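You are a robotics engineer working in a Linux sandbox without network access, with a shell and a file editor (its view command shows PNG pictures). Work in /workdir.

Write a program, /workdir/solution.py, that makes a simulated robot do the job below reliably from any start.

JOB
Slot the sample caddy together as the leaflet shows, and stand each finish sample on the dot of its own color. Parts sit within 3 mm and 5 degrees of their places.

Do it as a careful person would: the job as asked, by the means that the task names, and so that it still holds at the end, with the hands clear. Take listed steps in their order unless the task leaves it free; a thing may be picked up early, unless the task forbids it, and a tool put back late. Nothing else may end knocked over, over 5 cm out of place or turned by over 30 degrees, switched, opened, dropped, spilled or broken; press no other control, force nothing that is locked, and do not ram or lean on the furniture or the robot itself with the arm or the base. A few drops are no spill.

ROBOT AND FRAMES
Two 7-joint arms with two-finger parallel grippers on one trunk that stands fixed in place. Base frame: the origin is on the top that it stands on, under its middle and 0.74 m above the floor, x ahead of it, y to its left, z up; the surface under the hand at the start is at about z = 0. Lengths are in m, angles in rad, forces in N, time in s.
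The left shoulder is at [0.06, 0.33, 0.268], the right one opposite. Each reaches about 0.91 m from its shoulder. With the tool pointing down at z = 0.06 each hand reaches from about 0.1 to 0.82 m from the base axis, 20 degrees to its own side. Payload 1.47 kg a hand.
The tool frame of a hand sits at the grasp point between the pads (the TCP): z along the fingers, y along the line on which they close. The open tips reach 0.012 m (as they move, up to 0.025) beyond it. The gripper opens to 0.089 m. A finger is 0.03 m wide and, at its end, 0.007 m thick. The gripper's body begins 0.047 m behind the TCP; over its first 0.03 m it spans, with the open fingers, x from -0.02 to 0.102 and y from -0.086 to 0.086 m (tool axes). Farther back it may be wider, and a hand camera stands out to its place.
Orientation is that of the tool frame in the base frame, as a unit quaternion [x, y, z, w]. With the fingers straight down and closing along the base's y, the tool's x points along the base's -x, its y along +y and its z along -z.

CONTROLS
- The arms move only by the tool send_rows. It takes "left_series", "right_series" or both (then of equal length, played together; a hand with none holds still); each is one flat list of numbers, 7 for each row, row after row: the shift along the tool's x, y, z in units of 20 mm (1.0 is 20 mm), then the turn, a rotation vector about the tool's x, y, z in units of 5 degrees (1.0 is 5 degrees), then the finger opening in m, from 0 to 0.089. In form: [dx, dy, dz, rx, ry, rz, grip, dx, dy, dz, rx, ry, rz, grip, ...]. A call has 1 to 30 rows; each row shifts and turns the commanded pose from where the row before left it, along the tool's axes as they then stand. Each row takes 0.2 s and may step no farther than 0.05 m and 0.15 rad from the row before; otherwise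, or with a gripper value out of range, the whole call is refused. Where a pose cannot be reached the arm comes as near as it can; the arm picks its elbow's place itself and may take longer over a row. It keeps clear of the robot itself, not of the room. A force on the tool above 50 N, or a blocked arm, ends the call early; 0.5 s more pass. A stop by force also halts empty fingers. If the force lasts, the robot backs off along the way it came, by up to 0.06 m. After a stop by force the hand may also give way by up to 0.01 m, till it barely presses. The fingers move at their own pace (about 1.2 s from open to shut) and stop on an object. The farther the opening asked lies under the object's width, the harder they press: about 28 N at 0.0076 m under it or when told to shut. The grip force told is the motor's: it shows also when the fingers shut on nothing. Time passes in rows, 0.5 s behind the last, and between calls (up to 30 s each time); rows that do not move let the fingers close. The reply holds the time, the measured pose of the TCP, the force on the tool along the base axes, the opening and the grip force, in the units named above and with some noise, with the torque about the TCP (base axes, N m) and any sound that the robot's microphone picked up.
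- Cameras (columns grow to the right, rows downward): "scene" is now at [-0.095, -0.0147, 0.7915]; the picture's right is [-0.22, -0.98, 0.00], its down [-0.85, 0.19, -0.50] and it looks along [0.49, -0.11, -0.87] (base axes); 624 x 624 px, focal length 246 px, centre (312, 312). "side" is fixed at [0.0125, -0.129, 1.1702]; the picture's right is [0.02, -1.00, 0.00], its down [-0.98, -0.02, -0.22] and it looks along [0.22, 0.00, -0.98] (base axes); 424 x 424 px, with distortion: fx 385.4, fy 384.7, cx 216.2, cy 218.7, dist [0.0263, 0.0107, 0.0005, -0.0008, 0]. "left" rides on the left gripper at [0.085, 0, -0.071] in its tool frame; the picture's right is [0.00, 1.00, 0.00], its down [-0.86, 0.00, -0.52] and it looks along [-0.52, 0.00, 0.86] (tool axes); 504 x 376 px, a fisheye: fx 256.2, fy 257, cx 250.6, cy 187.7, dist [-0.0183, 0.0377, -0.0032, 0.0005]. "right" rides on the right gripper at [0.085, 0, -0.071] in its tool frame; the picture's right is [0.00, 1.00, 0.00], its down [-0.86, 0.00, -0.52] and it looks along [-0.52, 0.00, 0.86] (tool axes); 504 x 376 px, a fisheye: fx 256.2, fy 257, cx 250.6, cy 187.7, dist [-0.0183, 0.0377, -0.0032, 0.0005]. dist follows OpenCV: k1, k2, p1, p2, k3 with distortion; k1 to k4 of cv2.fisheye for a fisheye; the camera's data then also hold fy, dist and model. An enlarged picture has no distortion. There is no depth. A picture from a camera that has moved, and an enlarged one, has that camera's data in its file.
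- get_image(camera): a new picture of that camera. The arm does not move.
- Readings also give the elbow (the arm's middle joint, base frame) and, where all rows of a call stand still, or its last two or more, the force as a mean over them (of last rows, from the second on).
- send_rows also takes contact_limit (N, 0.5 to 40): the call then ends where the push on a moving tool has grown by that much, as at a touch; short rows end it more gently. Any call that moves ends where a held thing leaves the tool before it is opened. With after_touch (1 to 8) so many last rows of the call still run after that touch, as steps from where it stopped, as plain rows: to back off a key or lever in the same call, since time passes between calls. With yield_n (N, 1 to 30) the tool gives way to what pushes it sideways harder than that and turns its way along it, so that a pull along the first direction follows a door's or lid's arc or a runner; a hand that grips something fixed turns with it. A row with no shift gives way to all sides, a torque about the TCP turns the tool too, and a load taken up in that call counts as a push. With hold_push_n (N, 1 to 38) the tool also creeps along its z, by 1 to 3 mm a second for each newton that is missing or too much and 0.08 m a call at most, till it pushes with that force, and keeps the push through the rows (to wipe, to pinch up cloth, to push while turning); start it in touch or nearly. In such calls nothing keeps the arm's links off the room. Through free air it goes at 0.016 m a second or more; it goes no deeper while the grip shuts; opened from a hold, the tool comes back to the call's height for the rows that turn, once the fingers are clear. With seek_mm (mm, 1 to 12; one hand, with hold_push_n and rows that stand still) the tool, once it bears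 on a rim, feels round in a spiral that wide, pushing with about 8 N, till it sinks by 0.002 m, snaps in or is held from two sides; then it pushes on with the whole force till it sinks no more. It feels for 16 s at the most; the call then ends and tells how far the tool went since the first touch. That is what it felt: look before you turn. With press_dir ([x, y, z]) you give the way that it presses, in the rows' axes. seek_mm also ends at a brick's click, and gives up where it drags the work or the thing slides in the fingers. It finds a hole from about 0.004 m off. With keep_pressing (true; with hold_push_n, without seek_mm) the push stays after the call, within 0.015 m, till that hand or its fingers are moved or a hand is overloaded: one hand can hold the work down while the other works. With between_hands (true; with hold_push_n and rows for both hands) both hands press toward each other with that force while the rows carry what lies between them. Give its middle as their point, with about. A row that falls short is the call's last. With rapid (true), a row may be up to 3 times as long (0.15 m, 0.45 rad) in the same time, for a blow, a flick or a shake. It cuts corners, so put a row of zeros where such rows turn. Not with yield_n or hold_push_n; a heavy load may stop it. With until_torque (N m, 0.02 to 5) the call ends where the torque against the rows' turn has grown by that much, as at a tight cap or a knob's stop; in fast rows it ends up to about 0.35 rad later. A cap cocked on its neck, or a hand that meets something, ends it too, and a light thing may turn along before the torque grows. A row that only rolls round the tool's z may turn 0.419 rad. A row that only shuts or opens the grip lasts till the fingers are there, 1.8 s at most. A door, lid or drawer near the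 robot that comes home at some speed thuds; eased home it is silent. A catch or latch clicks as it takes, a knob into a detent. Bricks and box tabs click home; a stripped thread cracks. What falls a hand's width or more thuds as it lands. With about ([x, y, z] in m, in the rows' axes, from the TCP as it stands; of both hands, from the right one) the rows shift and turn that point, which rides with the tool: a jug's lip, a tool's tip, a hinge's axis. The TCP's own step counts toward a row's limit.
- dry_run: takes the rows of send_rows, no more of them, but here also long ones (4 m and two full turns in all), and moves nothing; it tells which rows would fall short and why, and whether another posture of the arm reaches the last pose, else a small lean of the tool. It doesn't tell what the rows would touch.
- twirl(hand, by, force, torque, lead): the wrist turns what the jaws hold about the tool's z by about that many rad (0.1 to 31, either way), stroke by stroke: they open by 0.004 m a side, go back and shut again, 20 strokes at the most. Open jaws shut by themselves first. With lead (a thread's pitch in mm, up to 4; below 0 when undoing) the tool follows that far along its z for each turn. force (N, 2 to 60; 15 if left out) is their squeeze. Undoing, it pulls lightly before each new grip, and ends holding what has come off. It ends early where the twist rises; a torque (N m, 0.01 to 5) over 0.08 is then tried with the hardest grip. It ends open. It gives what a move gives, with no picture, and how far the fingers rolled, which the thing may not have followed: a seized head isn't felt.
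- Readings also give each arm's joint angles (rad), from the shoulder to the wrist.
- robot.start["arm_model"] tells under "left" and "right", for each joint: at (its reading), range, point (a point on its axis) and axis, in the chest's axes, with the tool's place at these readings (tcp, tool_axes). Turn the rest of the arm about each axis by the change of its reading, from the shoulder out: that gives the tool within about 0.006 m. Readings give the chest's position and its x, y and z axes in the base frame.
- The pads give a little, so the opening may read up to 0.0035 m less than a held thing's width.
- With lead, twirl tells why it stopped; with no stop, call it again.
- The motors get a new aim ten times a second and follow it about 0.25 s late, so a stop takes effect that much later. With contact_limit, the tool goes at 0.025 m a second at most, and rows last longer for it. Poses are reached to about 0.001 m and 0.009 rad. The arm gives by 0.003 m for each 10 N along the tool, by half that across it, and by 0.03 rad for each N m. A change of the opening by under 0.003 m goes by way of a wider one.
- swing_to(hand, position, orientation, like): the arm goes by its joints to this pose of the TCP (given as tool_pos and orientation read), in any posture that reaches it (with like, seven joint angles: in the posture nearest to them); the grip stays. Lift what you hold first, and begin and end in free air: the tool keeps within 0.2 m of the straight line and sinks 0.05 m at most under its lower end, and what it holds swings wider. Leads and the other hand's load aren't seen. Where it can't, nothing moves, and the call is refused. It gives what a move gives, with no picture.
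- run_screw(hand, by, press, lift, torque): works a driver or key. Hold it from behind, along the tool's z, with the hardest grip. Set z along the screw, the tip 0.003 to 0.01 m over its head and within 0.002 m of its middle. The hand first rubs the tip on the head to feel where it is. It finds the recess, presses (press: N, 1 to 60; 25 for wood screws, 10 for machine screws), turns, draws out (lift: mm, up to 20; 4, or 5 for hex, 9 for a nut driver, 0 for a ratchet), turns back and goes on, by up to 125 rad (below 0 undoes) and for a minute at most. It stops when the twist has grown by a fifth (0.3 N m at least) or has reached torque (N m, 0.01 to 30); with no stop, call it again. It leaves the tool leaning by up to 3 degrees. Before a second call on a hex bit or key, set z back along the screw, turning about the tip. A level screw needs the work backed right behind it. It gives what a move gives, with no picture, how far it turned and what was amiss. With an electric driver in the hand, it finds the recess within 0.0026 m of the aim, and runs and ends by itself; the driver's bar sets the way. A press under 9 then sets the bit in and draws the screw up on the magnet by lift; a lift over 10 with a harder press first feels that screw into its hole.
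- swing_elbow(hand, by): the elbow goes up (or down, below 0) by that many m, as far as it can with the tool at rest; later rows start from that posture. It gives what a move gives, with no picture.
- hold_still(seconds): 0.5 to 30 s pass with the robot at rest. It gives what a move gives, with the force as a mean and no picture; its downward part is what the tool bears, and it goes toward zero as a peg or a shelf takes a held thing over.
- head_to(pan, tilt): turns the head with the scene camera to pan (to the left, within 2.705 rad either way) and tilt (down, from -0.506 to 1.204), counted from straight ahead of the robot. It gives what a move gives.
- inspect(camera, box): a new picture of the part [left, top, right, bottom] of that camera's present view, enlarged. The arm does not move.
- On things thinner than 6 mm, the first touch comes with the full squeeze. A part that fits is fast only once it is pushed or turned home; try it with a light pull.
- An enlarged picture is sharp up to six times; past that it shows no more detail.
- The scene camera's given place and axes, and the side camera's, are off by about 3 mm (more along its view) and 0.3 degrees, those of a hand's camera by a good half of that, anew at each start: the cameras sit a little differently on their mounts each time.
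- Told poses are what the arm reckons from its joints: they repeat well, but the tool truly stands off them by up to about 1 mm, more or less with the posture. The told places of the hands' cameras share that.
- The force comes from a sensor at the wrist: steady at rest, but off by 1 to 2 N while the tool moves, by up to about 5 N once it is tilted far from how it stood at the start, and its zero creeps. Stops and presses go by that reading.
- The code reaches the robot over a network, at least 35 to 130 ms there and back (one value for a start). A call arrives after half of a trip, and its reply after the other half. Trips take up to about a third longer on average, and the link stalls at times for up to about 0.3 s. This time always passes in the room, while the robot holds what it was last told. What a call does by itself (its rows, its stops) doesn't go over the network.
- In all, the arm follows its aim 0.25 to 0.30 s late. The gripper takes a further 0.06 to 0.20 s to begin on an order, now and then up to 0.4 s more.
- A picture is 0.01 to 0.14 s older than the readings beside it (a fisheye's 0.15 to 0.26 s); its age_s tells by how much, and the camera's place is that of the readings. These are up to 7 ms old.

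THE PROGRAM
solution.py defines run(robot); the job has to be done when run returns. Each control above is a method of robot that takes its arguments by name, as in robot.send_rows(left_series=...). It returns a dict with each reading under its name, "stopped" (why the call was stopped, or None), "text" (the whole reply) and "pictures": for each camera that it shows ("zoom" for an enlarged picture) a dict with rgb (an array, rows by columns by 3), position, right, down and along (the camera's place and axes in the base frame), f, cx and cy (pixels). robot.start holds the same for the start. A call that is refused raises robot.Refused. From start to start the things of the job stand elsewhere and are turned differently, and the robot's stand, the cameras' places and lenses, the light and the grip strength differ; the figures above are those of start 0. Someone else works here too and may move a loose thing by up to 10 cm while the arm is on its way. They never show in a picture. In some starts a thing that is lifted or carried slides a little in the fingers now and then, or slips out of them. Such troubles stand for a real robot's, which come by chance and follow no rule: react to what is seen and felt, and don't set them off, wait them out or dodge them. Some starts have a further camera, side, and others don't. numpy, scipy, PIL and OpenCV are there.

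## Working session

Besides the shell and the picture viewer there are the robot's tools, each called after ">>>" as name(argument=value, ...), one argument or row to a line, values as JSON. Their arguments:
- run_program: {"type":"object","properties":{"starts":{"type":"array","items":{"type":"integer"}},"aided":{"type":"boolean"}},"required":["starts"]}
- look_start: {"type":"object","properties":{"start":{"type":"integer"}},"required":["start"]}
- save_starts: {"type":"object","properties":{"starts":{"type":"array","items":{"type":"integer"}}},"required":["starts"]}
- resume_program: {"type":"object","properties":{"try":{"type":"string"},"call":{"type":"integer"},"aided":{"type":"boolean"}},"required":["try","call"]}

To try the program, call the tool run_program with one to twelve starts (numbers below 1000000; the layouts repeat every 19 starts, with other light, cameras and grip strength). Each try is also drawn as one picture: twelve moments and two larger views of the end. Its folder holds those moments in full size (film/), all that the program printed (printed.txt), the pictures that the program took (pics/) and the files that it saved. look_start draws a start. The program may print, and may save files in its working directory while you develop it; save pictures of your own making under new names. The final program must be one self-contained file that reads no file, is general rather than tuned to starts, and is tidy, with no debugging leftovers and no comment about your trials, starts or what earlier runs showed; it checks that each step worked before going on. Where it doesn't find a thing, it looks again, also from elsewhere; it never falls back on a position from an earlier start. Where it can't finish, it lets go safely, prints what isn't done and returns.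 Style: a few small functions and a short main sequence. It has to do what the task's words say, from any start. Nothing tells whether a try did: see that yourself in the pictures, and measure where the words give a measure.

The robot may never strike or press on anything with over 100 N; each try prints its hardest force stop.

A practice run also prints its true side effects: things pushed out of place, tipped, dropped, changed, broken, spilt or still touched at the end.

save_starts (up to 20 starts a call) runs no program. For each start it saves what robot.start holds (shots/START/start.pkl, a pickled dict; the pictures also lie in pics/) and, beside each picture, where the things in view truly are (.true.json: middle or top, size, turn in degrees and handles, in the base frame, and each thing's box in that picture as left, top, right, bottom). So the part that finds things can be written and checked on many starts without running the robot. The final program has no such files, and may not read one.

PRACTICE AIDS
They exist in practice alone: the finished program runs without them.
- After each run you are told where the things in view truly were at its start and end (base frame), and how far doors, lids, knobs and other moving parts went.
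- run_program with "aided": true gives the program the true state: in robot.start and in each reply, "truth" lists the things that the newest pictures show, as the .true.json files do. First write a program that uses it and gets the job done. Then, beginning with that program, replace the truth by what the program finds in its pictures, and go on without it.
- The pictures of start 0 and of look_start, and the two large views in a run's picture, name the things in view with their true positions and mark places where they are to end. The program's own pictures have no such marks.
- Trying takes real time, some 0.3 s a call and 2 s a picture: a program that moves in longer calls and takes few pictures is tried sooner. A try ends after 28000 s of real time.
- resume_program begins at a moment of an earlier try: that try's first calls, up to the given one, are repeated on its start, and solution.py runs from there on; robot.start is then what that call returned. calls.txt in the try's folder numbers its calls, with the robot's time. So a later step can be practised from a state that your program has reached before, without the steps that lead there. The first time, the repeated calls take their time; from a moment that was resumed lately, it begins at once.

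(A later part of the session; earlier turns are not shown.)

>>> run_program(
  starts=[132,133,134,135,136,137,138,139,140,141,142,143],
)

```text
start 132: the program ran to its end; ended at 765 s after 495 calls; force stops 0; side effects: none; picture: runs/036_start132/film.png
truly, at the start (base frame, m): short divider middle [0.372, 0.298, 0.036], turned -6.0 degrees; short divider middle [0.376, 0.337, 0.036], turned -6.0 degrees; short divider middle [0.38, 0.377, 0.036], turned -6.0 degrees; short divider middle [0.384, 0.417, 0.036], turned -6.0 degrees; long side middle [0.333, -0.075, 0.031], turned -6.0 degrees; long side middle [0.328, -0.12, 0.031], turned -6.0 degrees; handle panel middle [0.323, -0.165, 0.069], turned -6.0 degrees; corner clip middle [0.127, -0.151, 0.011], turned 100.0 degrees; corner clip middle [0.115, -0.22, 0.011], turned -165.0 degrees; corner clip middle [0.13, 0.033, 0.011], turned 94.0 degrees; corner clip middle [0.12, -0.1, 0.011], turned 26.0 degrees; white finish sample middle [0.446, -0.224, 0.04], turned 80.0 degrees; yellow finish sample middle [0.528, 0.407, 0.04], turned 97.0 degrees; red finish sample middle [0.186, 0.057, 0.04], turned 163.0 degrees; grey finish sample middle [0.249, 0.428, 0.04], turned 15.0 degrees; brown finish sample middle [0.497, 0.269, 0.04], turned -107.0 degrees
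truly, at the end (base frame, m): short divider middle [0.362, 0.209, 0.04], turned -7.0 degrees; short divider middle [0.354, 0.146, 0.04], turned -7.0 degrees; short divider middle [0.347, 0.082, 0.04], turned -7.0 degrees; short divider middle [0.339, 0.019, 0.04], turned -7.0 degrees; long side middle [0.405, 0.107, 0.045], turned 83.0 degrees; long side middle [0.296, 0.121, 0.045], turned -97.0 degrees; handle panel middle [0.351, 0.114, 0.083], turned 83.0 degrees; corner clip middle [0.394, 0.012, 0.069], turned 173.0 degrees; corner clip middle [0.307, 0.216, 0.069], turned 173.0 degrees; corner clip middle [0.285, 0.026, 0.069], turned -7.0 degrees; corner clip middle [0.416, 0.202, 0.069], turned 83.0 degrees; white finish sample middle [0.33, 0.181, 0.06], turned -109.0 degrees; yellow finish sample middle [0.322, 0.117, 0.06], turned 98.0 degrees; red finish sample middle [0.314, 0.054, 0.06], turned 171.0 degrees; grey finish sample middle [0.385, 0.174, 0.06], turned -21.0 degrees; brown finish sample middle [0.377, 0.111, 0.06], turned -136.0 degrees
calls
[495]
cpu
66
#297 next_way RELAY FAILED-like

start 133: the program ran to its end; ended at 731 s after 480 calls; force stops 0; side effects: none; picture: runs/036_start133/film.png
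truly, at the start (base frame, m): short divider middle [0.372, 0.048, 0.036], turned -6.0 degrees; short divider middle [0.376, 0.087, 0.036], turned -6.0 degrees; short divider middle [0.38, 0.127, 0.036], turned -6.0 degrees; short divider middle [0.384, 0.167, 0.036], turned -6.0 degrees; long side middle [0.333, -0.325, 0.031], turned -6.0 degrees; long side middle [0.328, -0.37, 0.031], turned -6.0 degrees; handle panel middle [0.323, -0.415, 0.069], turned -6.0 degrees; corner clip middle [0.179, -0.102, 0.011], turned 117.0 degrees; corner clip middle [0.223, -0.62, 0.011], turned -20.0 degrees; corner clip middle [0.175, -0.18, 0.011], turned 96.0 degrees; corner clip middle [0.368, -0.478, 0.011], turned -131.0 degrees; white finish sample middle [0.504, -0.585, 0.04], turned -4.0 degrees; yellow finish sample middle [0.16, 0.026, 0.04], turned -25.0 degrees; red finish sample middle [0.499, -0.391, 0.04], turned 50.0 degrees; grey finish sample middle [0.315, 0.342, 0.04], turned 100.0 degrees; brown finish sample middle [0.507, -0.04, 0.04], turned -85.0 degrees
truly, at the end (base frame, m): short divider middle [0.341, -0.231, 0.04], turned -6.0 degrees; short divider middle [0.348, -0.167, 0.04], turned -6.0 degrees; short divider middle [0.354, -0.103, 0.04], turned -6.0 degrees; short divider middle [0.361, -0.04, 0.04], turned -6.0 degrees; long side middle [0.406, -0.14, 0.045], turned 84.0 degrees; long side middle [0.296, -0.129, 0.045], turned 84.0 degrees; handle panel middle [0.351, -0.135, 0.083], turned 84.0 degrees; corner clip middle [0.396, -0.236, 0.069], turned 174.0 degrees; corner clip middle [0.306, -0.034, 0.069], turned 84.0 degrees; corner clip middle [0.415, -0.045, 0.069], turned 84.0 degrees; corner clip middle [0.286, -0.225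, 0.069], turned -96.0 degrees; white finish sample middle [0.33, -0.069, 0.06], turned -15.0 degrees; yellow finish sample middle [0.323, -0.132, 0.06], turned -28.0 degrees; red finish sample middle [0.318, -0.195, 0.06], turned 74.0 degrees; grey finish sample middle [0.384, -0.074, 0.06], turned 51.0 degrees; brown finish sample middle [0.378, -0.138, 0.06], turned -150.0 degrees
calls
[480]
cpu
52

start 134: the program ran to its end; ended at 989 s after 597 calls; force stops 0; side effects: none; picture: runs/036_start134/film.png
truly, at the start (base frame, m): short divider middle [0.372, -0.002, 0.036], turned -6.0 degrees; short divider middle [0.376, 0.037, 0.036], turned -6.0 degrees; short divider middle [0.38, 0.077, 0.036], turned -6.0 degrees; short divider middle [0.384, 0.117, 0.036], turned -6.0 degrees; long side middle [0.333, -0.375, 0.031], turned -6.0 degrees; long side middle [0.328, -0.42, 0.031], turned -6.0 degrees; handle panel middle [0.323, -0.465, 0.069], turned -6.0 degrees; corner clip middle [0.15, -0.205, 0.011], turned -72.0 degrees; corner clip middle [0.12, -0.506, 0.011], turned -1.0 degrees; corner clip middle [0.051, -0.222, 0.011], turned -9.0 degrees; corner clip middle [0.155, -0.431, 0.011], turned 42.0 degrees; white finish sample middle [0.463, -0.536, 0.04], turned 110.0 degrees; yellow finish sample middle [0.12, 0.003, 0.04], turned -12.0 degrees; red finish sample middle [0.501, -0.288, 0.04], turned -163.0 degrees; grey finish sample middle [0.247, -0.004, 0.04], turned 89.0 degrees; brown finish sample middle [0.494, -0.145, 0.04], turned 93.0 degrees
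truly, at the end (base frame, m): short divider middle [0.344, -0.282, 0.04], turned -6.0 degrees; short divider middle [0.35, -0.219, 0.04], turned -6.0 degrees; short divider middle [0.356, -0.155, 0.04], turned -6.0 degrees; short divider middle [0.362, -0.091, 0.04], turned -6.0 degrees; long side middle [0.408, -0.193, 0.045], turned 84.0 degrees; long side middle [0.299, -0.182, 0.045], turned 84.0 degrees; handle panel middle [0.353, -0.187, 0.083], turned 84.0 degrees; corner clip middle [0.417, -0.097, 0.069], turned 174.0 degrees; corner clip middle [0.398, -0.287, 0.069], turned -6.0 degrees; corner clip middle [0.308, -0.086, 0.069], turned 84.0 degrees; corner clip middle [0.289, -0.277, 0.069], turned 84.0 degrees; white finish sample middle [0.332, -0.121, 0.06], turned -167.0 degrees; yellow finish sample middle [0.324, -0.185, 0.06], turned -20.0 degrees; red finish sample middle [0.319, -0.249, 0.06], turned -102.0 degrees; grey finish sample middle [0.387, -0.126, 0.06], turned -9.0 degrees; brown finish sample middle [0.38, -0.19, 0.06], turned 78.0 degrees
calls
[596]
cpu
107
#248 put FAILED the right arm did not arrive: stopped (right hand): the held thing left the tool; th
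#248 put FAILED the corner clip has left the fingers
#252 take FAILED the corner clip is not where it was
#324 take FAILED the corner clip lies on another face
#324 next_way RELAY FAILED-like
#338 REFUSED (FAILED-like) swing_to {'hand': 'left', 'position': [0.456, 0.283, 0.208], 'like': [-1.
#338 put FAILED swing_to was refused: it found no way there; nothing moved
#374 next_way RELAY FAILED-like
#397 next_way RELAY FAILED-like

start 135: the program ran to its end; ended at 884 s after 544 calls; force stops 0; side effects: none; picture: runs/036_start135/film.png
truly, at the start (base frame, m): short divider middle [0.372, 0.398, 0.036], turned -6.0 degrees; short divider middle [0.376, 0.437, 0.036], turned -6.0 degrees; short divider middle [0.38, 0.477, 0.036], turned -6.0 degrees; short divider middle [0.384, 0.517, 0.036], turned -6.0 degrees; long side middle [0.333, 0.025, 0.031], turned -6.0 degrees; long side middle [0.328, -0.02, 0.031], turned -6.0 degrees; handle panel middle [0.323, -0.065, 0.069], turned -6.0 degrees; corner clip middle [0.205, 0.106, 0.011], turned -94.0 degrees; corner clip middle [0.302, -0.113, 0.011], turned 159.0 degrees; corner clip middle [0.088, 0.004, 0.011], turned -12.0 degrees; corner clip middle [0.176, 0.048, 0.011], turned -173.0 degrees; white finish sample middle [0.431, -0.247, 0.04], turned 158.0 degrees; yellow finish sample middle [0.553, 0.617, 0.04], turned 113.0 degrees; red finish sample middle [0.493, 0.154, 0.04], turned -17.0 degrees; grey finish sample middle [0.389, 0.653, 0.04], turned 125.0 degrees; brown finish sample middle [0.519, 0.478, 0.04], turned -168.0 degrees
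truly, at the end (base frame, m): short divider middle [0.342, 0.118, 0.04], turned -6.0 degrees; short divider middle [0.349, 0.182, 0.04], turned -6.0 degrees; short divider middle [0.356, 0.245, 0.04], turned 174.0 degrees; short divider middle [0.362, 0.309, 0.04], turned -6.0 degrees; long side middle [0.406, 0.208, 0.045], turned 84.0 degrees; long side middle [0.297, 0.219, 0.045], turned -96.0 degrees; handle panel middle [0.352, 0.214, 0.083], turned 84.0 degrees; corner clip middle [0.416, 0.303, 0.069], turned -6.0 degrees; corner clip middle [0.287, 0.124, 0.069], turned 174.0 degrees; corner clip middle [0.307, 0.315, 0.069], turned 84.0 degrees; corner clip middle [0.397, 0.113, 0.069], turned -96.0 degrees; white finish sample middle [0.33, 0.28, 0.06], turned -146.0 degrees; yellow finish sample middle [0.323, 0.216, 0.06], turned -92.0 degrees; red finish sample middle [0.318, 0.152, 0.06], turned 20.0 degrees; grey finish sample middle [0.385, 0.274, 0.06], turned -14.0 degrees; brown finish sample middle [0.378, 0.21, 0.06], turned 69.0 degrees
calls
[544]
cpu
85
#323 put FAILED the finish sample has left the fingers
#324 take FAILED the left arm did not arrive: stopped (left hand): the held thing left the tool; the
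#328 take FAILED the finish sample is not where it was
#328 next_way RELAY FAILED-like
#464 put FAILED the finish sample has left the fingers
#468 take FAILED the finish sample is not where it was
#468 next_way RELAY FAILED-like

start 136: the program ran to its end; ended at 794 s after 522 calls; force stops 0; side effects: none; picture: runs/036_start136/film.png
truly, at the start (base frame, m): short divider middle [0.372, 0.298, 0.036], turned -6.0 degrees; short divider middle [0.376, 0.337, 0.036], turned -6.0 degrees; short divider middle [0.38, 0.377, 0.036], turned -6.0 degrees; short divider middle [0.384, 0.417, 0.036], turned -6.0 degrees; long side middle [0.333, -0.075, 0.031], turned -6.0 degrees; long side middle [0.328, -0.12, 0.031], turned -6.0 degrees; handle panel middle [0.323, -0.165, 0.069], turned -6.0 degrees; corner clip middle [0.195, 0.058, 0.011], turned 117.0 degrees; corner clip middle [0.16, -0.042, 0.011], turned -54.0 degrees; corner clip middle [0.132, -0.145, 0.011], turned -25.0 degrees; corner clip middle [0.13, -0.232, 0.011], turned 122.0 degrees; white finish sample middle [0.272, -0.272, 0.04], turned -57.0 degrees; yellow finish sample middle [0.339, 0.508, 0.04], turned 89.0 degrees; red finish sample middle [0.511, -0.199, 0.04], turned 30.0 degrees; grey finish sample middle [0.21, 0.13, 0.04], turned 101.0 degrees; brown finish sample middle [0.5, 0.131, 0.04], turned 95.0 degrees
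truly, at the end (base frame, m): short divider middle [0.363, 0.209, 0.04], turned -6.0 degrees; short divider middle [0.356, 0.145, 0.04], turned -6.0 degrees; short divider middle [0.35, 0.081, 0.04], turned -6.0 degrees; short divider middle [0.343, 0.018, 0.04], turned -6.0 degrees; long side middle [0.408, 0.107, 0.045], turned 84.0 degrees; long side middle [0.298, 0.119, 0.045], turned -96.0 degrees; handle panel middle [0.353, 0.113, 0.083], turned 84.0 degrees; corner clip middle [0.398, 0.011, 0.069], turned 174.0 degrees; corner clip middle [0.418, 0.203, 0.069], turned -6.0 degrees; corner clip middle [0.308, 0.214, 0.069], turned -6.0 degrees; corner clip middle [0.289, 0.023, 0.069], turned 84.0 degrees; white finish sample middle [0.331, 0.18, 0.06], turned -65.0 degrees; yellow finish sample middle [0.325, 0.115, 0.06], turned 108.0 degrees; red finish sample middle [0.317, 0.053, 0.06], turned 90.0 degrees; grey finish sample middle [0.386, 0.173, 0.06], turned 151.0 degrees; brown finish sample middle [0.379, 0.11, 0.06], turned 64.0 degrees
calls
[522]
cpu
70
#376 take FAILED the finish sample is not where it was
#472 take FAILED the finish sample is not where it was

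start 137: the program ran to its end; ended at 945 s after 556 calls; force stops 0; side effects: none; picture: runs/036_start137/film.png
truly, at the start (base frame, m): short divider middle [0.372, 0.298, 0.036], turned -6.0 degrees; short divider middle [0.376, 0.337, 0.036], turned -6.0 degrees; short divider middle [0.38, 0.377, 0.036], turned -6.0 degrees; short divider middle [0.384, 0.417, 0.036], turned -6.0 degrees; long side middle [0.333, -0.075, 0.031], turned -6.0 degrees; long side middle [0.328, -0.12, 0.031], turned -6.0 degrees; handle panel middle [0.323, -0.165, 0.069], turned -6.0 degrees; corner clip middle [0.082, -0.078, 0.011], turned -39.0 degrees; corner clip middle [0.023, -0.196, 0.011], turned 89.0 degrees; corner clip middle [0.138, -0.205, 0.011], turned -159.0 degrees; corner clip middle [0.221, -0.021, 0.011], turned -65.0 degrees; white finish sample middle [0.254, -0.298, 0.04], turned 30.0 degrees; yellow finish sample middle [0.199, 0.592, 0.04], turned -60.0 degrees; red finish sample middle [0.499, -0.019, 0.04], turned -180.0 degrees; grey finish sample middle [0.634, 0.489, 0.04], turned 46.0 degrees; brown finish sample middle [0.53, -0.169, 0.04], turned 129.0 degrees
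truly, at the end (base frame, m): short divider middle [0.362, 0.209, 0.04], turned -6.0 degrees; short divider middle [0.355, 0.146, 0.04], turned -6.0 degrees; short divider middle [0.349, 0.082, 0.04], turned -6.0 degrees; short divider middle [0.342, 0.018, 0.04], turned -6.0 degrees; long side middle [0.406, 0.108, 0.045], turned 84.0 degrees; long side middle [0.31, -0.138, 0.031], turned -6.0 degrees; handle panel middle [0.322, -0.172, 0.069], turned -6.0 degrees; corner clip middle [0.082, -0.078, 0.011], turned -39.0 degrees; corner clip middle [0.023, -0.196, 0.011], turned 89.0 degrees; corner clip middle [0.138, -0.205, 0.011], turned -159.0 degrees; corner clip middle [0.221, -0.021, 0.011], turned -65.0 degrees; white finish sample middle [0.254, -0.298, 0.04], turned 30.0 degrees; yellow finish sample middle [0.199, 0.592, 0.04], turned -60.0 degrees; red finish sample middle [0.499, -0.019, 0.04], turned -180.0 degrees; grey finish sample middle [0.634, 0.489, 0.04], turned 46.0 degrees; brown finish sample middle [0.53, -0.169, 0.04], turned 129.0 degrees
Stopped: something is in the way of the long side. Not placed: long side, handle panel, corner clip, corner clip, corner clip, corner clip, finish sample, finish sample, finish sample, finish sample, finish sample, finish sample.
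calls
[556]
cpu
196
#183 put FAILED the long side has left the fingers
#184 take FAILED the left arm did not arrive: stopped (left hand): the held thing left the tool; the
#188 take FAILED the long side is not where it was
#201 find_lost_board (FAILED-like) [ 309.75 -137.31   31.66] x [ 0.99 -0.1  -0.  ] n [0.03 0.27 0.96
#211 take FAILED the right hand is held up on its way
#223 find_lost_board (FAILED-like) [ 309.91 -137.94   30.55] x [ 0.99 -0.1  -0.  ] n [0.02 0.17 0.99
#229 take FAILED something is in the way of the long side
#242 find_lost_board (FAILED-like) [ 309.71 -137.7    30.71] x [-0.99  0.1   0.  ] n [-0.01 -0.12 -0
#246 take FAILED something is in the way of the long side
#258 find_lost_board (FAILED-like) [ 310.   -137.79   31.35] x [ 0.99 -0.1  -0.  ] n [0.02 0.19 0.98
#262 take FAILED the long side is not where it was
#274 find_lost_board (FAILED-like) [ 309.91 -137.49   30.97] x [ 0.99 -0.1  -0.  ] n [0.02 0.14 0.99

start 138: the program ran to its end; ended at 724 s after 464 calls; force stops 0; side effects: none; picture: runs/036_start138/film.png
truly, at the start (base frame, m): short divider middle [0.372, 0.198, 0.036], turned -6.0 degrees; short divider middle [0.376, 0.237, 0.036], turned -6.0 degrees; short divider middle [0.38, 0.277, 0.036], turned -6.0 degrees; short divider middle [0.384, 0.317, 0.036], turned -6.0 degrees; long side middle [0.333, -0.175, 0.031], turned -6.0 degrees; long side middle [0.328, -0.22, 0.031], turned -6.0 degrees; handle panel middle [0.323, -0.265, 0.069], turned -6.0 degrees; corner clip middle [0.057, -0.191, 0.011], turned -169.0 degrees; corner clip middle [0.18, -0.281, 0.011], turned -82.0 degrees; corner clip middle [0.195, -0.454, 0.011], turned -152.0 degrees; corner clip middle [0.203, -0.386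, 0.011], turned 46.0 degrees; white finish sample middle [0.477, -0.293, 0.04], turned 4.0 degrees; yellow finish sample middle [0.233, 0.276, 0.04], turned 75.0 degrees; red finish sample middle [0.488, -0.196, 0.04], turned 85.0 degrees; grey finish sample middle [0.302, 0.41, 0.04], turned -3.0 degrees; brown finish sample middle [0.598, 0.261, 0.04], turned 43.0 degrees
truly, at the end (base frame, m): short divider middle [0.342, -0.082, 0.04], turned -6.0 degrees; short divider middle [0.349, -0.018, 0.04], turned -6.0 degrees; short divider middle [0.356, 0.045, 0.04], turned -6.0 degrees; short divider middle [0.363, 0.109, 0.04], turned -6.0 degrees; long side middle [0.407, 0.008, 0.045], turned -96.0 degrees; long side middle [0.297, 0.02, 0.045], turned 84.0 degrees; handle panel middle [0.352, 0.014, 0.083], turned 84.0 degrees; corner clip middle [0.417, 0.103, 0.069], turned -96.0 degrees; corner clip middle [0.287, -0.076, 0.069], turned -96.0 degrees; corner clip middle [0.307, 0.115, 0.069], turned -96.0 degrees; corner clip middle [0.397, -0.087, 0.069], turned -6.0 degrees; white finish sample middle [0.332, 0.08, 0.06], turned 62.0 degrees; yellow finish sample middle [0.324, 0.017, 0.06], turned -47.0 degrees; red finish sample middle [0.318, -0.046, 0.06], turned 150.0 degrees; grey finish sample middle [0.387, 0.074, 0.06], turned -40.0 degrees; brown finish sample middle [0.379, 0.01, 0.06], turned -36.0 degrees
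calls
[464]
cpu
56

start 139: the program ran to its end; ended at 729 s after 473 calls; force stops 0; side effects: none; picture: runs/036_start139/film.png
truly, at the start (base frame, m): short divider middle [0.422, 0.348, 0.036], turned -6.0 degrees; short divider middle [0.426, 0.387, 0.036], turned -6.0 degrees; short divider middle [0.43, 0.427, 0.036], turned -6.0 degrees; short divider middle [0.434, 0.467, 0.036], turned -6.0 degrees; long side middle [0.383, -0.025, 0.031], turned -6.0 degrees; long side middle [0.378, -0.07, 0.031], turned -6.0 degrees; handle panel middle [0.373, -0.115, 0.069], turned -6.0 degrees; corner clip middle [0.137, -0.061, 0.011], turned 108.0 degrees; corner clip middle [0.121, 0.095, 0.011], turned 53.0 degrees; corner clip middle [0.199, 0.086, 0.011], turned 16.0 degrees; corner clip middle [0.134, -0.243, 0.011], turned -124.0 degrees; white finish sample middle [0.338, -0.225, 0.04], turned -99.0 degrees; yellow finish sample middle [0.556, 0.495, 0.04], turned 108.0 degrees; red finish sample middle [0.55, -0.023, 0.04], turned 24.0 degrees; grey finish sample middle [0.252, 0.422, 0.04], turned -31.0 degrees; brown finish sample middle [0.547, 0.12, 0.04], turned 147.0 degrees
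truly, at the end (base frame, m): short divider middle [0.393, 0.068, 0.04], turned -6.0 degrees; short divider middle [0.4, 0.131, 0.04], turned -6.0 degrees; short divider middle [0.407, 0.195, 0.04], turned -6.0 degrees; short divider middle [0.414, 0.259, 0.04], turned -6.0 degrees; long side middle [0.458, 0.157, 0.045], turned 84.0 degrees; long side middle [0.349, 0.169, 0.045], turned -96.0 degrees; handle panel middle [0.403, 0.163, 0.083], turned 84.0 degrees; corner clip middle [0.359, 0.265, 0.069], turned 84.0 degrees; corner clip middle [0.448, 0.062, 0.069], turned -6.0 degrees; corner clip middle [0.468, 0.253, 0.069], turned 84.0 degrees; corner clip middle [0.339, 0.073, 0.069], turned 174.0 degrees; white finish sample middle [0.383, 0.23, 0.06], turned -81.0 degrees; yellow finish sample middle [0.376, 0.166, 0.06], turned 130.0 degrees; red finish sample middle [0.369, 0.103, 0.06], turned 69.0 degrees; grey finish sample middle [0.438, 0.223, 0.06], turned 19.0 degrees; brown finish sample middle [0.431, 0.16, 0.06], turned 113.0 degrees
calls
[473]
cpu
60

start 140: the program ran to its end; ended at 776 s after 485 calls; force stops 0; side effects: none; picture: runs/036_start140/film.png
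truly, at the start (base frame, m): short divider middle [0.372, 0.298, 0.036], turned -6.0 degrees; short divider middle [0.376, 0.337, 0.036], turned -6.0 degrees; short divider middle [0.38, 0.377, 0.036], turned -6.0 degrees; short divider middle [0.384, 0.417, 0.036], turned -6.0 degrees; long side middle [0.333, -0.075, 0.031], turned -6.0 degrees; long side middle [0.328, -0.12, 0.031], turned -6.0 degrees; handle panel middle [0.323, -0.165, 0.069], turned -6.0 degrees; corner clip middle [0.142, 0.035, 0.011], turned 22.0 degrees; corner clip middle [0.304, -0.315, 0.011], turned 70.0 degrees; corner clip middle [0.271, -0.241, 0.011], turned -91.0 degrees; corner clip middle [0.056, 0.074, 0.011], turned 101.0 degrees; white finish sample middle [0.073, -0.077, 0.04], turned 126.0 degrees; yellow finish sample middle [0.506, 0.487, 0.04], turned -4.0 degrees; red finish sample middle [0.406, -0.275, 0.04], turned -37.0 degrees; grey finish sample middle [0.059, 0.202, 0.04], turned 22.0 degrees; brown finish sample middle [0.547, 0.293, 0.04], turned -140.0 degrees
truly, at the end (base frame, m): short divider middle [0.343, 0.018, 0.04], turned -6.0 degrees; short divider middle [0.35, 0.081, 0.04], turned -6.0 degrees; short divider middle [0.356, 0.145, 0.04], turned -6.0 degrees; short divider middle [0.363, 0.209, 0.04], turned -6.0 degrees; long side middle [0.407, 0.107, 0.045], turned 84.0 degrees; long side middle [0.298, 0.119, 0.045], turned -96.0 degrees; handle panel middle [0.353, 0.113, 0.083], turned 84.0 degrees; corner clip middle [0.417, 0.203, 0.069], turned -6.0 degrees; corner clip middle [0.308, 0.214, 0.069], turned 84.0 degrees; corner clip middle [0.398, 0.012, 0.069], turned -96.0 degrees; corner clip middle [0.289, 0.023, 0.069],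 turned -95.0 degrees; white finish sample middle [0.332, 0.181, 0.06], turned 171.0 degrees; yellow finish sample middle [0.326, 0.117, 0.06], turned -10.0 degrees; red finish sample middle [0.318, 0.051, 0.06], turned 15.0 degrees; grey finish sample middle [0.387, 0.173, 0.06], turned 71.0 degrees; brown finish sample middle [0.381, 0.111, 0.06], turned 66.0 degrees
calls
[484]
cpu
67
#296 REFUSED (FAILED-like) swing_to {'hand': 'left', 'position': [0.328, 0.052, 0.286], 'like': [1.1
#296 put FAILED swing_to was refused: it found no way there; nothing moved
#400 put FAILED the finish sample has left the fingers
#459 put FAILED the finish sample has left the fingers

start 141: the program ran to its end; ended at 813 s after 505 calls; force stops 0; side effects: none; picture: runs/036_start141/film.png
truly, at the start (base frame, m): short divider middle [0.372, 0.398, 0.036], turned -6.0 degrees; short divider middle [0.376, 0.437, 0.036], turned -6.0 degrees; short divider middle [0.38, 0.477, 0.036], turned -6.0 degrees; short divider middle [0.384, 0.517, 0.036], turned -6.0 degrees; long side middle [0.333, 0.025, 0.031], turned -6.0 degrees; long side middle [0.328, -0.02, 0.031], turned -6.0 degrees; handle panel middle [0.323, -0.065, 0.069], turned -6.0 degrees; corner clip middle [0.055, -0.149, 0.011], turned -7.0 degrees; corner clip middle [0.274, -0.127, 0.011], turned 144.0 degrees; corner clip middle [0.182, -0.149, 0.011], turned 27.0 degrees; corner clip middle [0.096, 0.004, 0.011], turned -163.0 degrees; white finish sample middle [0.491, -0.135, 0.04], turned 37.0 degrees; yellow finish sample middle [0.354, 0.734, 0.04], turned 94.0 degrees; red finish sample middle [0.51, 0.02, 0.04], turned 177.0 degrees; grey finish sample middle [0.208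, 0.351, 0.04], turned -24.0 degrees; brown finish sample middle [0.507, 0.259, 0.04], turned -95.0 degrees
truly, at the end (base frame, m): short divider middle [0.363, 0.309, 0.04], turned -6.0 degrees; short divider middle [0.356, 0.246, 0.04], turned -6.0 degrees; short divider middle [0.349, 0.182, 0.04], turned -6.0 degrees; short divider middle [0.343, 0.118, 0.04], turned -6.0 degrees; long side middle [0.407, 0.208, 0.045], turned 84.0 degrees; long side middle [0.298, 0.22, 0.045], turned -96.0 degrees; handle panel middle [0.353, 0.214, 0.083], turned 84.0 degrees; corner clip middle [0.308, 0.315, 0.069], turned 84.0 degrees; corner clip middle [0.288, 0.124, 0.069], turned 174.0 degrees; corner clip middle [0.398, 0.112, 0.069], turned 84.0 degrees; corner clip middle [0.417, 0.304, 0.069], turned -96.0 degrees; white finish sample middle [0.331, 0.281, 0.06], turned 32.0 degrees; yellow finish sample middle [0.325, 0.217, 0.06], turned 67.0 degrees; red finish sample middle [0.318, 0.153, 0.06], turned -130.0 degrees; grey finish sample middle [0.387, 0.275, 0.06], turned 26.0 degrees; brown finish sample middle [0.379, 0.212, 0.06], turned 64.0 degrees
calls
[505]
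cpu
88

start 142: the program ran to its end; ended at 787 s after 521 calls; force stops 0; side effects: none; picture: runs/036_start142/film.png
truly, at the start (base frame, m): short divider middle [0.422, 0.348, 0.036], turned -6.0 degrees; short divider middle [0.426, 0.387, 0.036], turned -6.0 degrees; short divider middle [0.43, 0.427, 0.036], turned -6.0 degrees; short divider middle [0.434, 0.467, 0.036], turned -6.0 degrees; long side middle [0.383, -0.025, 0.031], turned -6.0 degrees; long side middle [0.378, -0.07, 0.031], turned -6.0 degrees; handle panel middle [0.373, -0.115, 0.069], turned -6.0 degrees; corner clip middle [0.201, 0.085, 0.011], turned 86.0 degrees; corner clip middle [0.153, -0.216, 0.011], turned 110.0 degrees; corner clip middle [0.232, 0.005, 0.011], turned 26.0 degrees; corner clip middle [0.187, -0.101, 0.011], turned -83.0 degrees; white finish sample middle [0.546, -0.108, 0.04], turned 50.0 degrees; yellow finish sample middle [0.284, 0.413, 0.04], turned 143.0 degrees; red finish sample middle [0.549, 0.137, 0.04], turned 144.0 degrees; grey finish sample middle [0.37, 0.66, 0.04], turned 63.0 degrees; brown finish sample middle [0.575, 0.395, 0.04], turned 116.0 degrees
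truly, at the end (base frame, m): short divider middle [0.412, 0.259, 0.04], turned -6.0 degrees; short divider middle [0.405, 0.195, 0.04], turned -6.0 degrees; short divider middle [0.399, 0.131, 0.04], turned -6.0 degrees; short divider middle [0.392, 0.068, 0.04], turned -6.0 degrees; long side middle [0.457, 0.157, 0.045], turned 84.0 degrees; long side middle [0.347, 0.169, 0.045], turned 84.0 degrees; handle panel middle [0.402, 0.163, 0.083], turned 84.0 degrees; corner clip middle [0.467, 0.253, 0.069], turned 84.0 degrees; corner clip middle [0.338, 0.073, 0.069], turned 174.0 degrees; corner clip middle [0.447, 0.062, 0.069], turned -6.0 degrees; corner clip middle [0.357, 0.264, 0.069], turned -6.0 degrees; white finish sample middle [0.382, 0.229, 0.06], turned 130.0 degrees; yellow finish sample middle [0.375, 0.166, 0.06], turned 147.0 degrees; red finish sample middle [0.367, 0.102, 0.06], turned 112.0 degrees; grey finish sample middle [0.438, 0.224, 0.06], turned -64.0 degrees; brown finish sample middle [0.431, 0.16, 0.06], turned 81.0 degrees
calls
[521]
cpu
61
#418 is_seated no (FAILED-like)
#448 is_seated no (FAILED-like)

start 143: the program ran to its end; ended at 748 s after 483 calls; force stops 0; side effects: none; picture: runs/036_start143/film.png
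truly, at the start (base frame, m): short divider middle [0.372, 0.198, 0.036], turned -6.0 degrees; short divider middle [0.376, 0.237, 0.036], turned -6.0 degrees; short divider middle [0.38, 0.277, 0.036], turned -6.0 degrees; short divider middle [0.384, 0.317, 0.036], turned -6.0 degrees; long side middle [0.333, -0.175, 0.031], turned -6.0 degrees; long side middle [0.328, -0.22, 0.031], turned -6.0 degrees; handle panel middle [0.323, -0.265, 0.069], turned -6.0 degrees; corner clip middle [0.226, -0.319, 0.011], turned 148.0 degrees; corner clip middle [0.202, -0.431, 0.011], turned -141.0 degrees; corner clip middle [0.286, -0.329, 0.011], turned -64.0 degrees; corner clip middle [0.174, -0.253, 0.011], turned 176.0 degrees; white finish sample middle [0.513, -0.338, 0.04], turned -163.0 degrees; yellow finish sample middle [0.147, 0.096, 0.04], turned 105.0 degrees; red finish sample middle [0.491, -0.083, 0.04], turned -93.0 degrees; grey finish sample middle [0.338, 0.446, 0.04], turned -127.0 degrees; brown finish sample middle [0.496, 0.021, 0.04], turned -65.0 degrees
truly, at the end (base frame, m): short divider middle [0.343, -0.083, 0.04], turned -6.0 degrees; short divider middle [0.349, -0.019, 0.04], turned -6.0 degrees; short divider middle [0.356, 0.045, 0.04], turned -6.0 degrees; short divider middle [0.363, 0.108, 0.04], turned -6.0 degrees; long side middle [0.408, 0.007, 0.045], turned 84.0 degrees; long side middle [0.298, 0.018, 0.045], turned 84.0 degrees; handle panel middle [0.353, 0.013, 0.083], turned 84.0 degrees; corner clip middle [0.288, -0.077, 0.069], turned 174.0 degrees; corner clip middle [0.308, 0.114, 0.069], turned -96.0 degrees; corner clip middle [0.397, -0.088, 0.069], turned -6.0 degrees; corner clip middle [0.417, 0.102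, 0.069], turned -96.0 degrees; white finish sample middle [0.332, 0.08, 0.06], turned -138.0 degrees; yellow finish sample middle [0.324, 0.015, 0.06], turned 87.0 degrees; red finish sample middle [0.318, -0.048, 0.06], turned -52.0 degrees; grey finish sample middle [0.387, 0.074, 0.06], turned 151.0 degrees; brown finish sample middle [0.379, 0.01, 0.06], turned -107.0 degrees
calls
[483]
cpu
54
```

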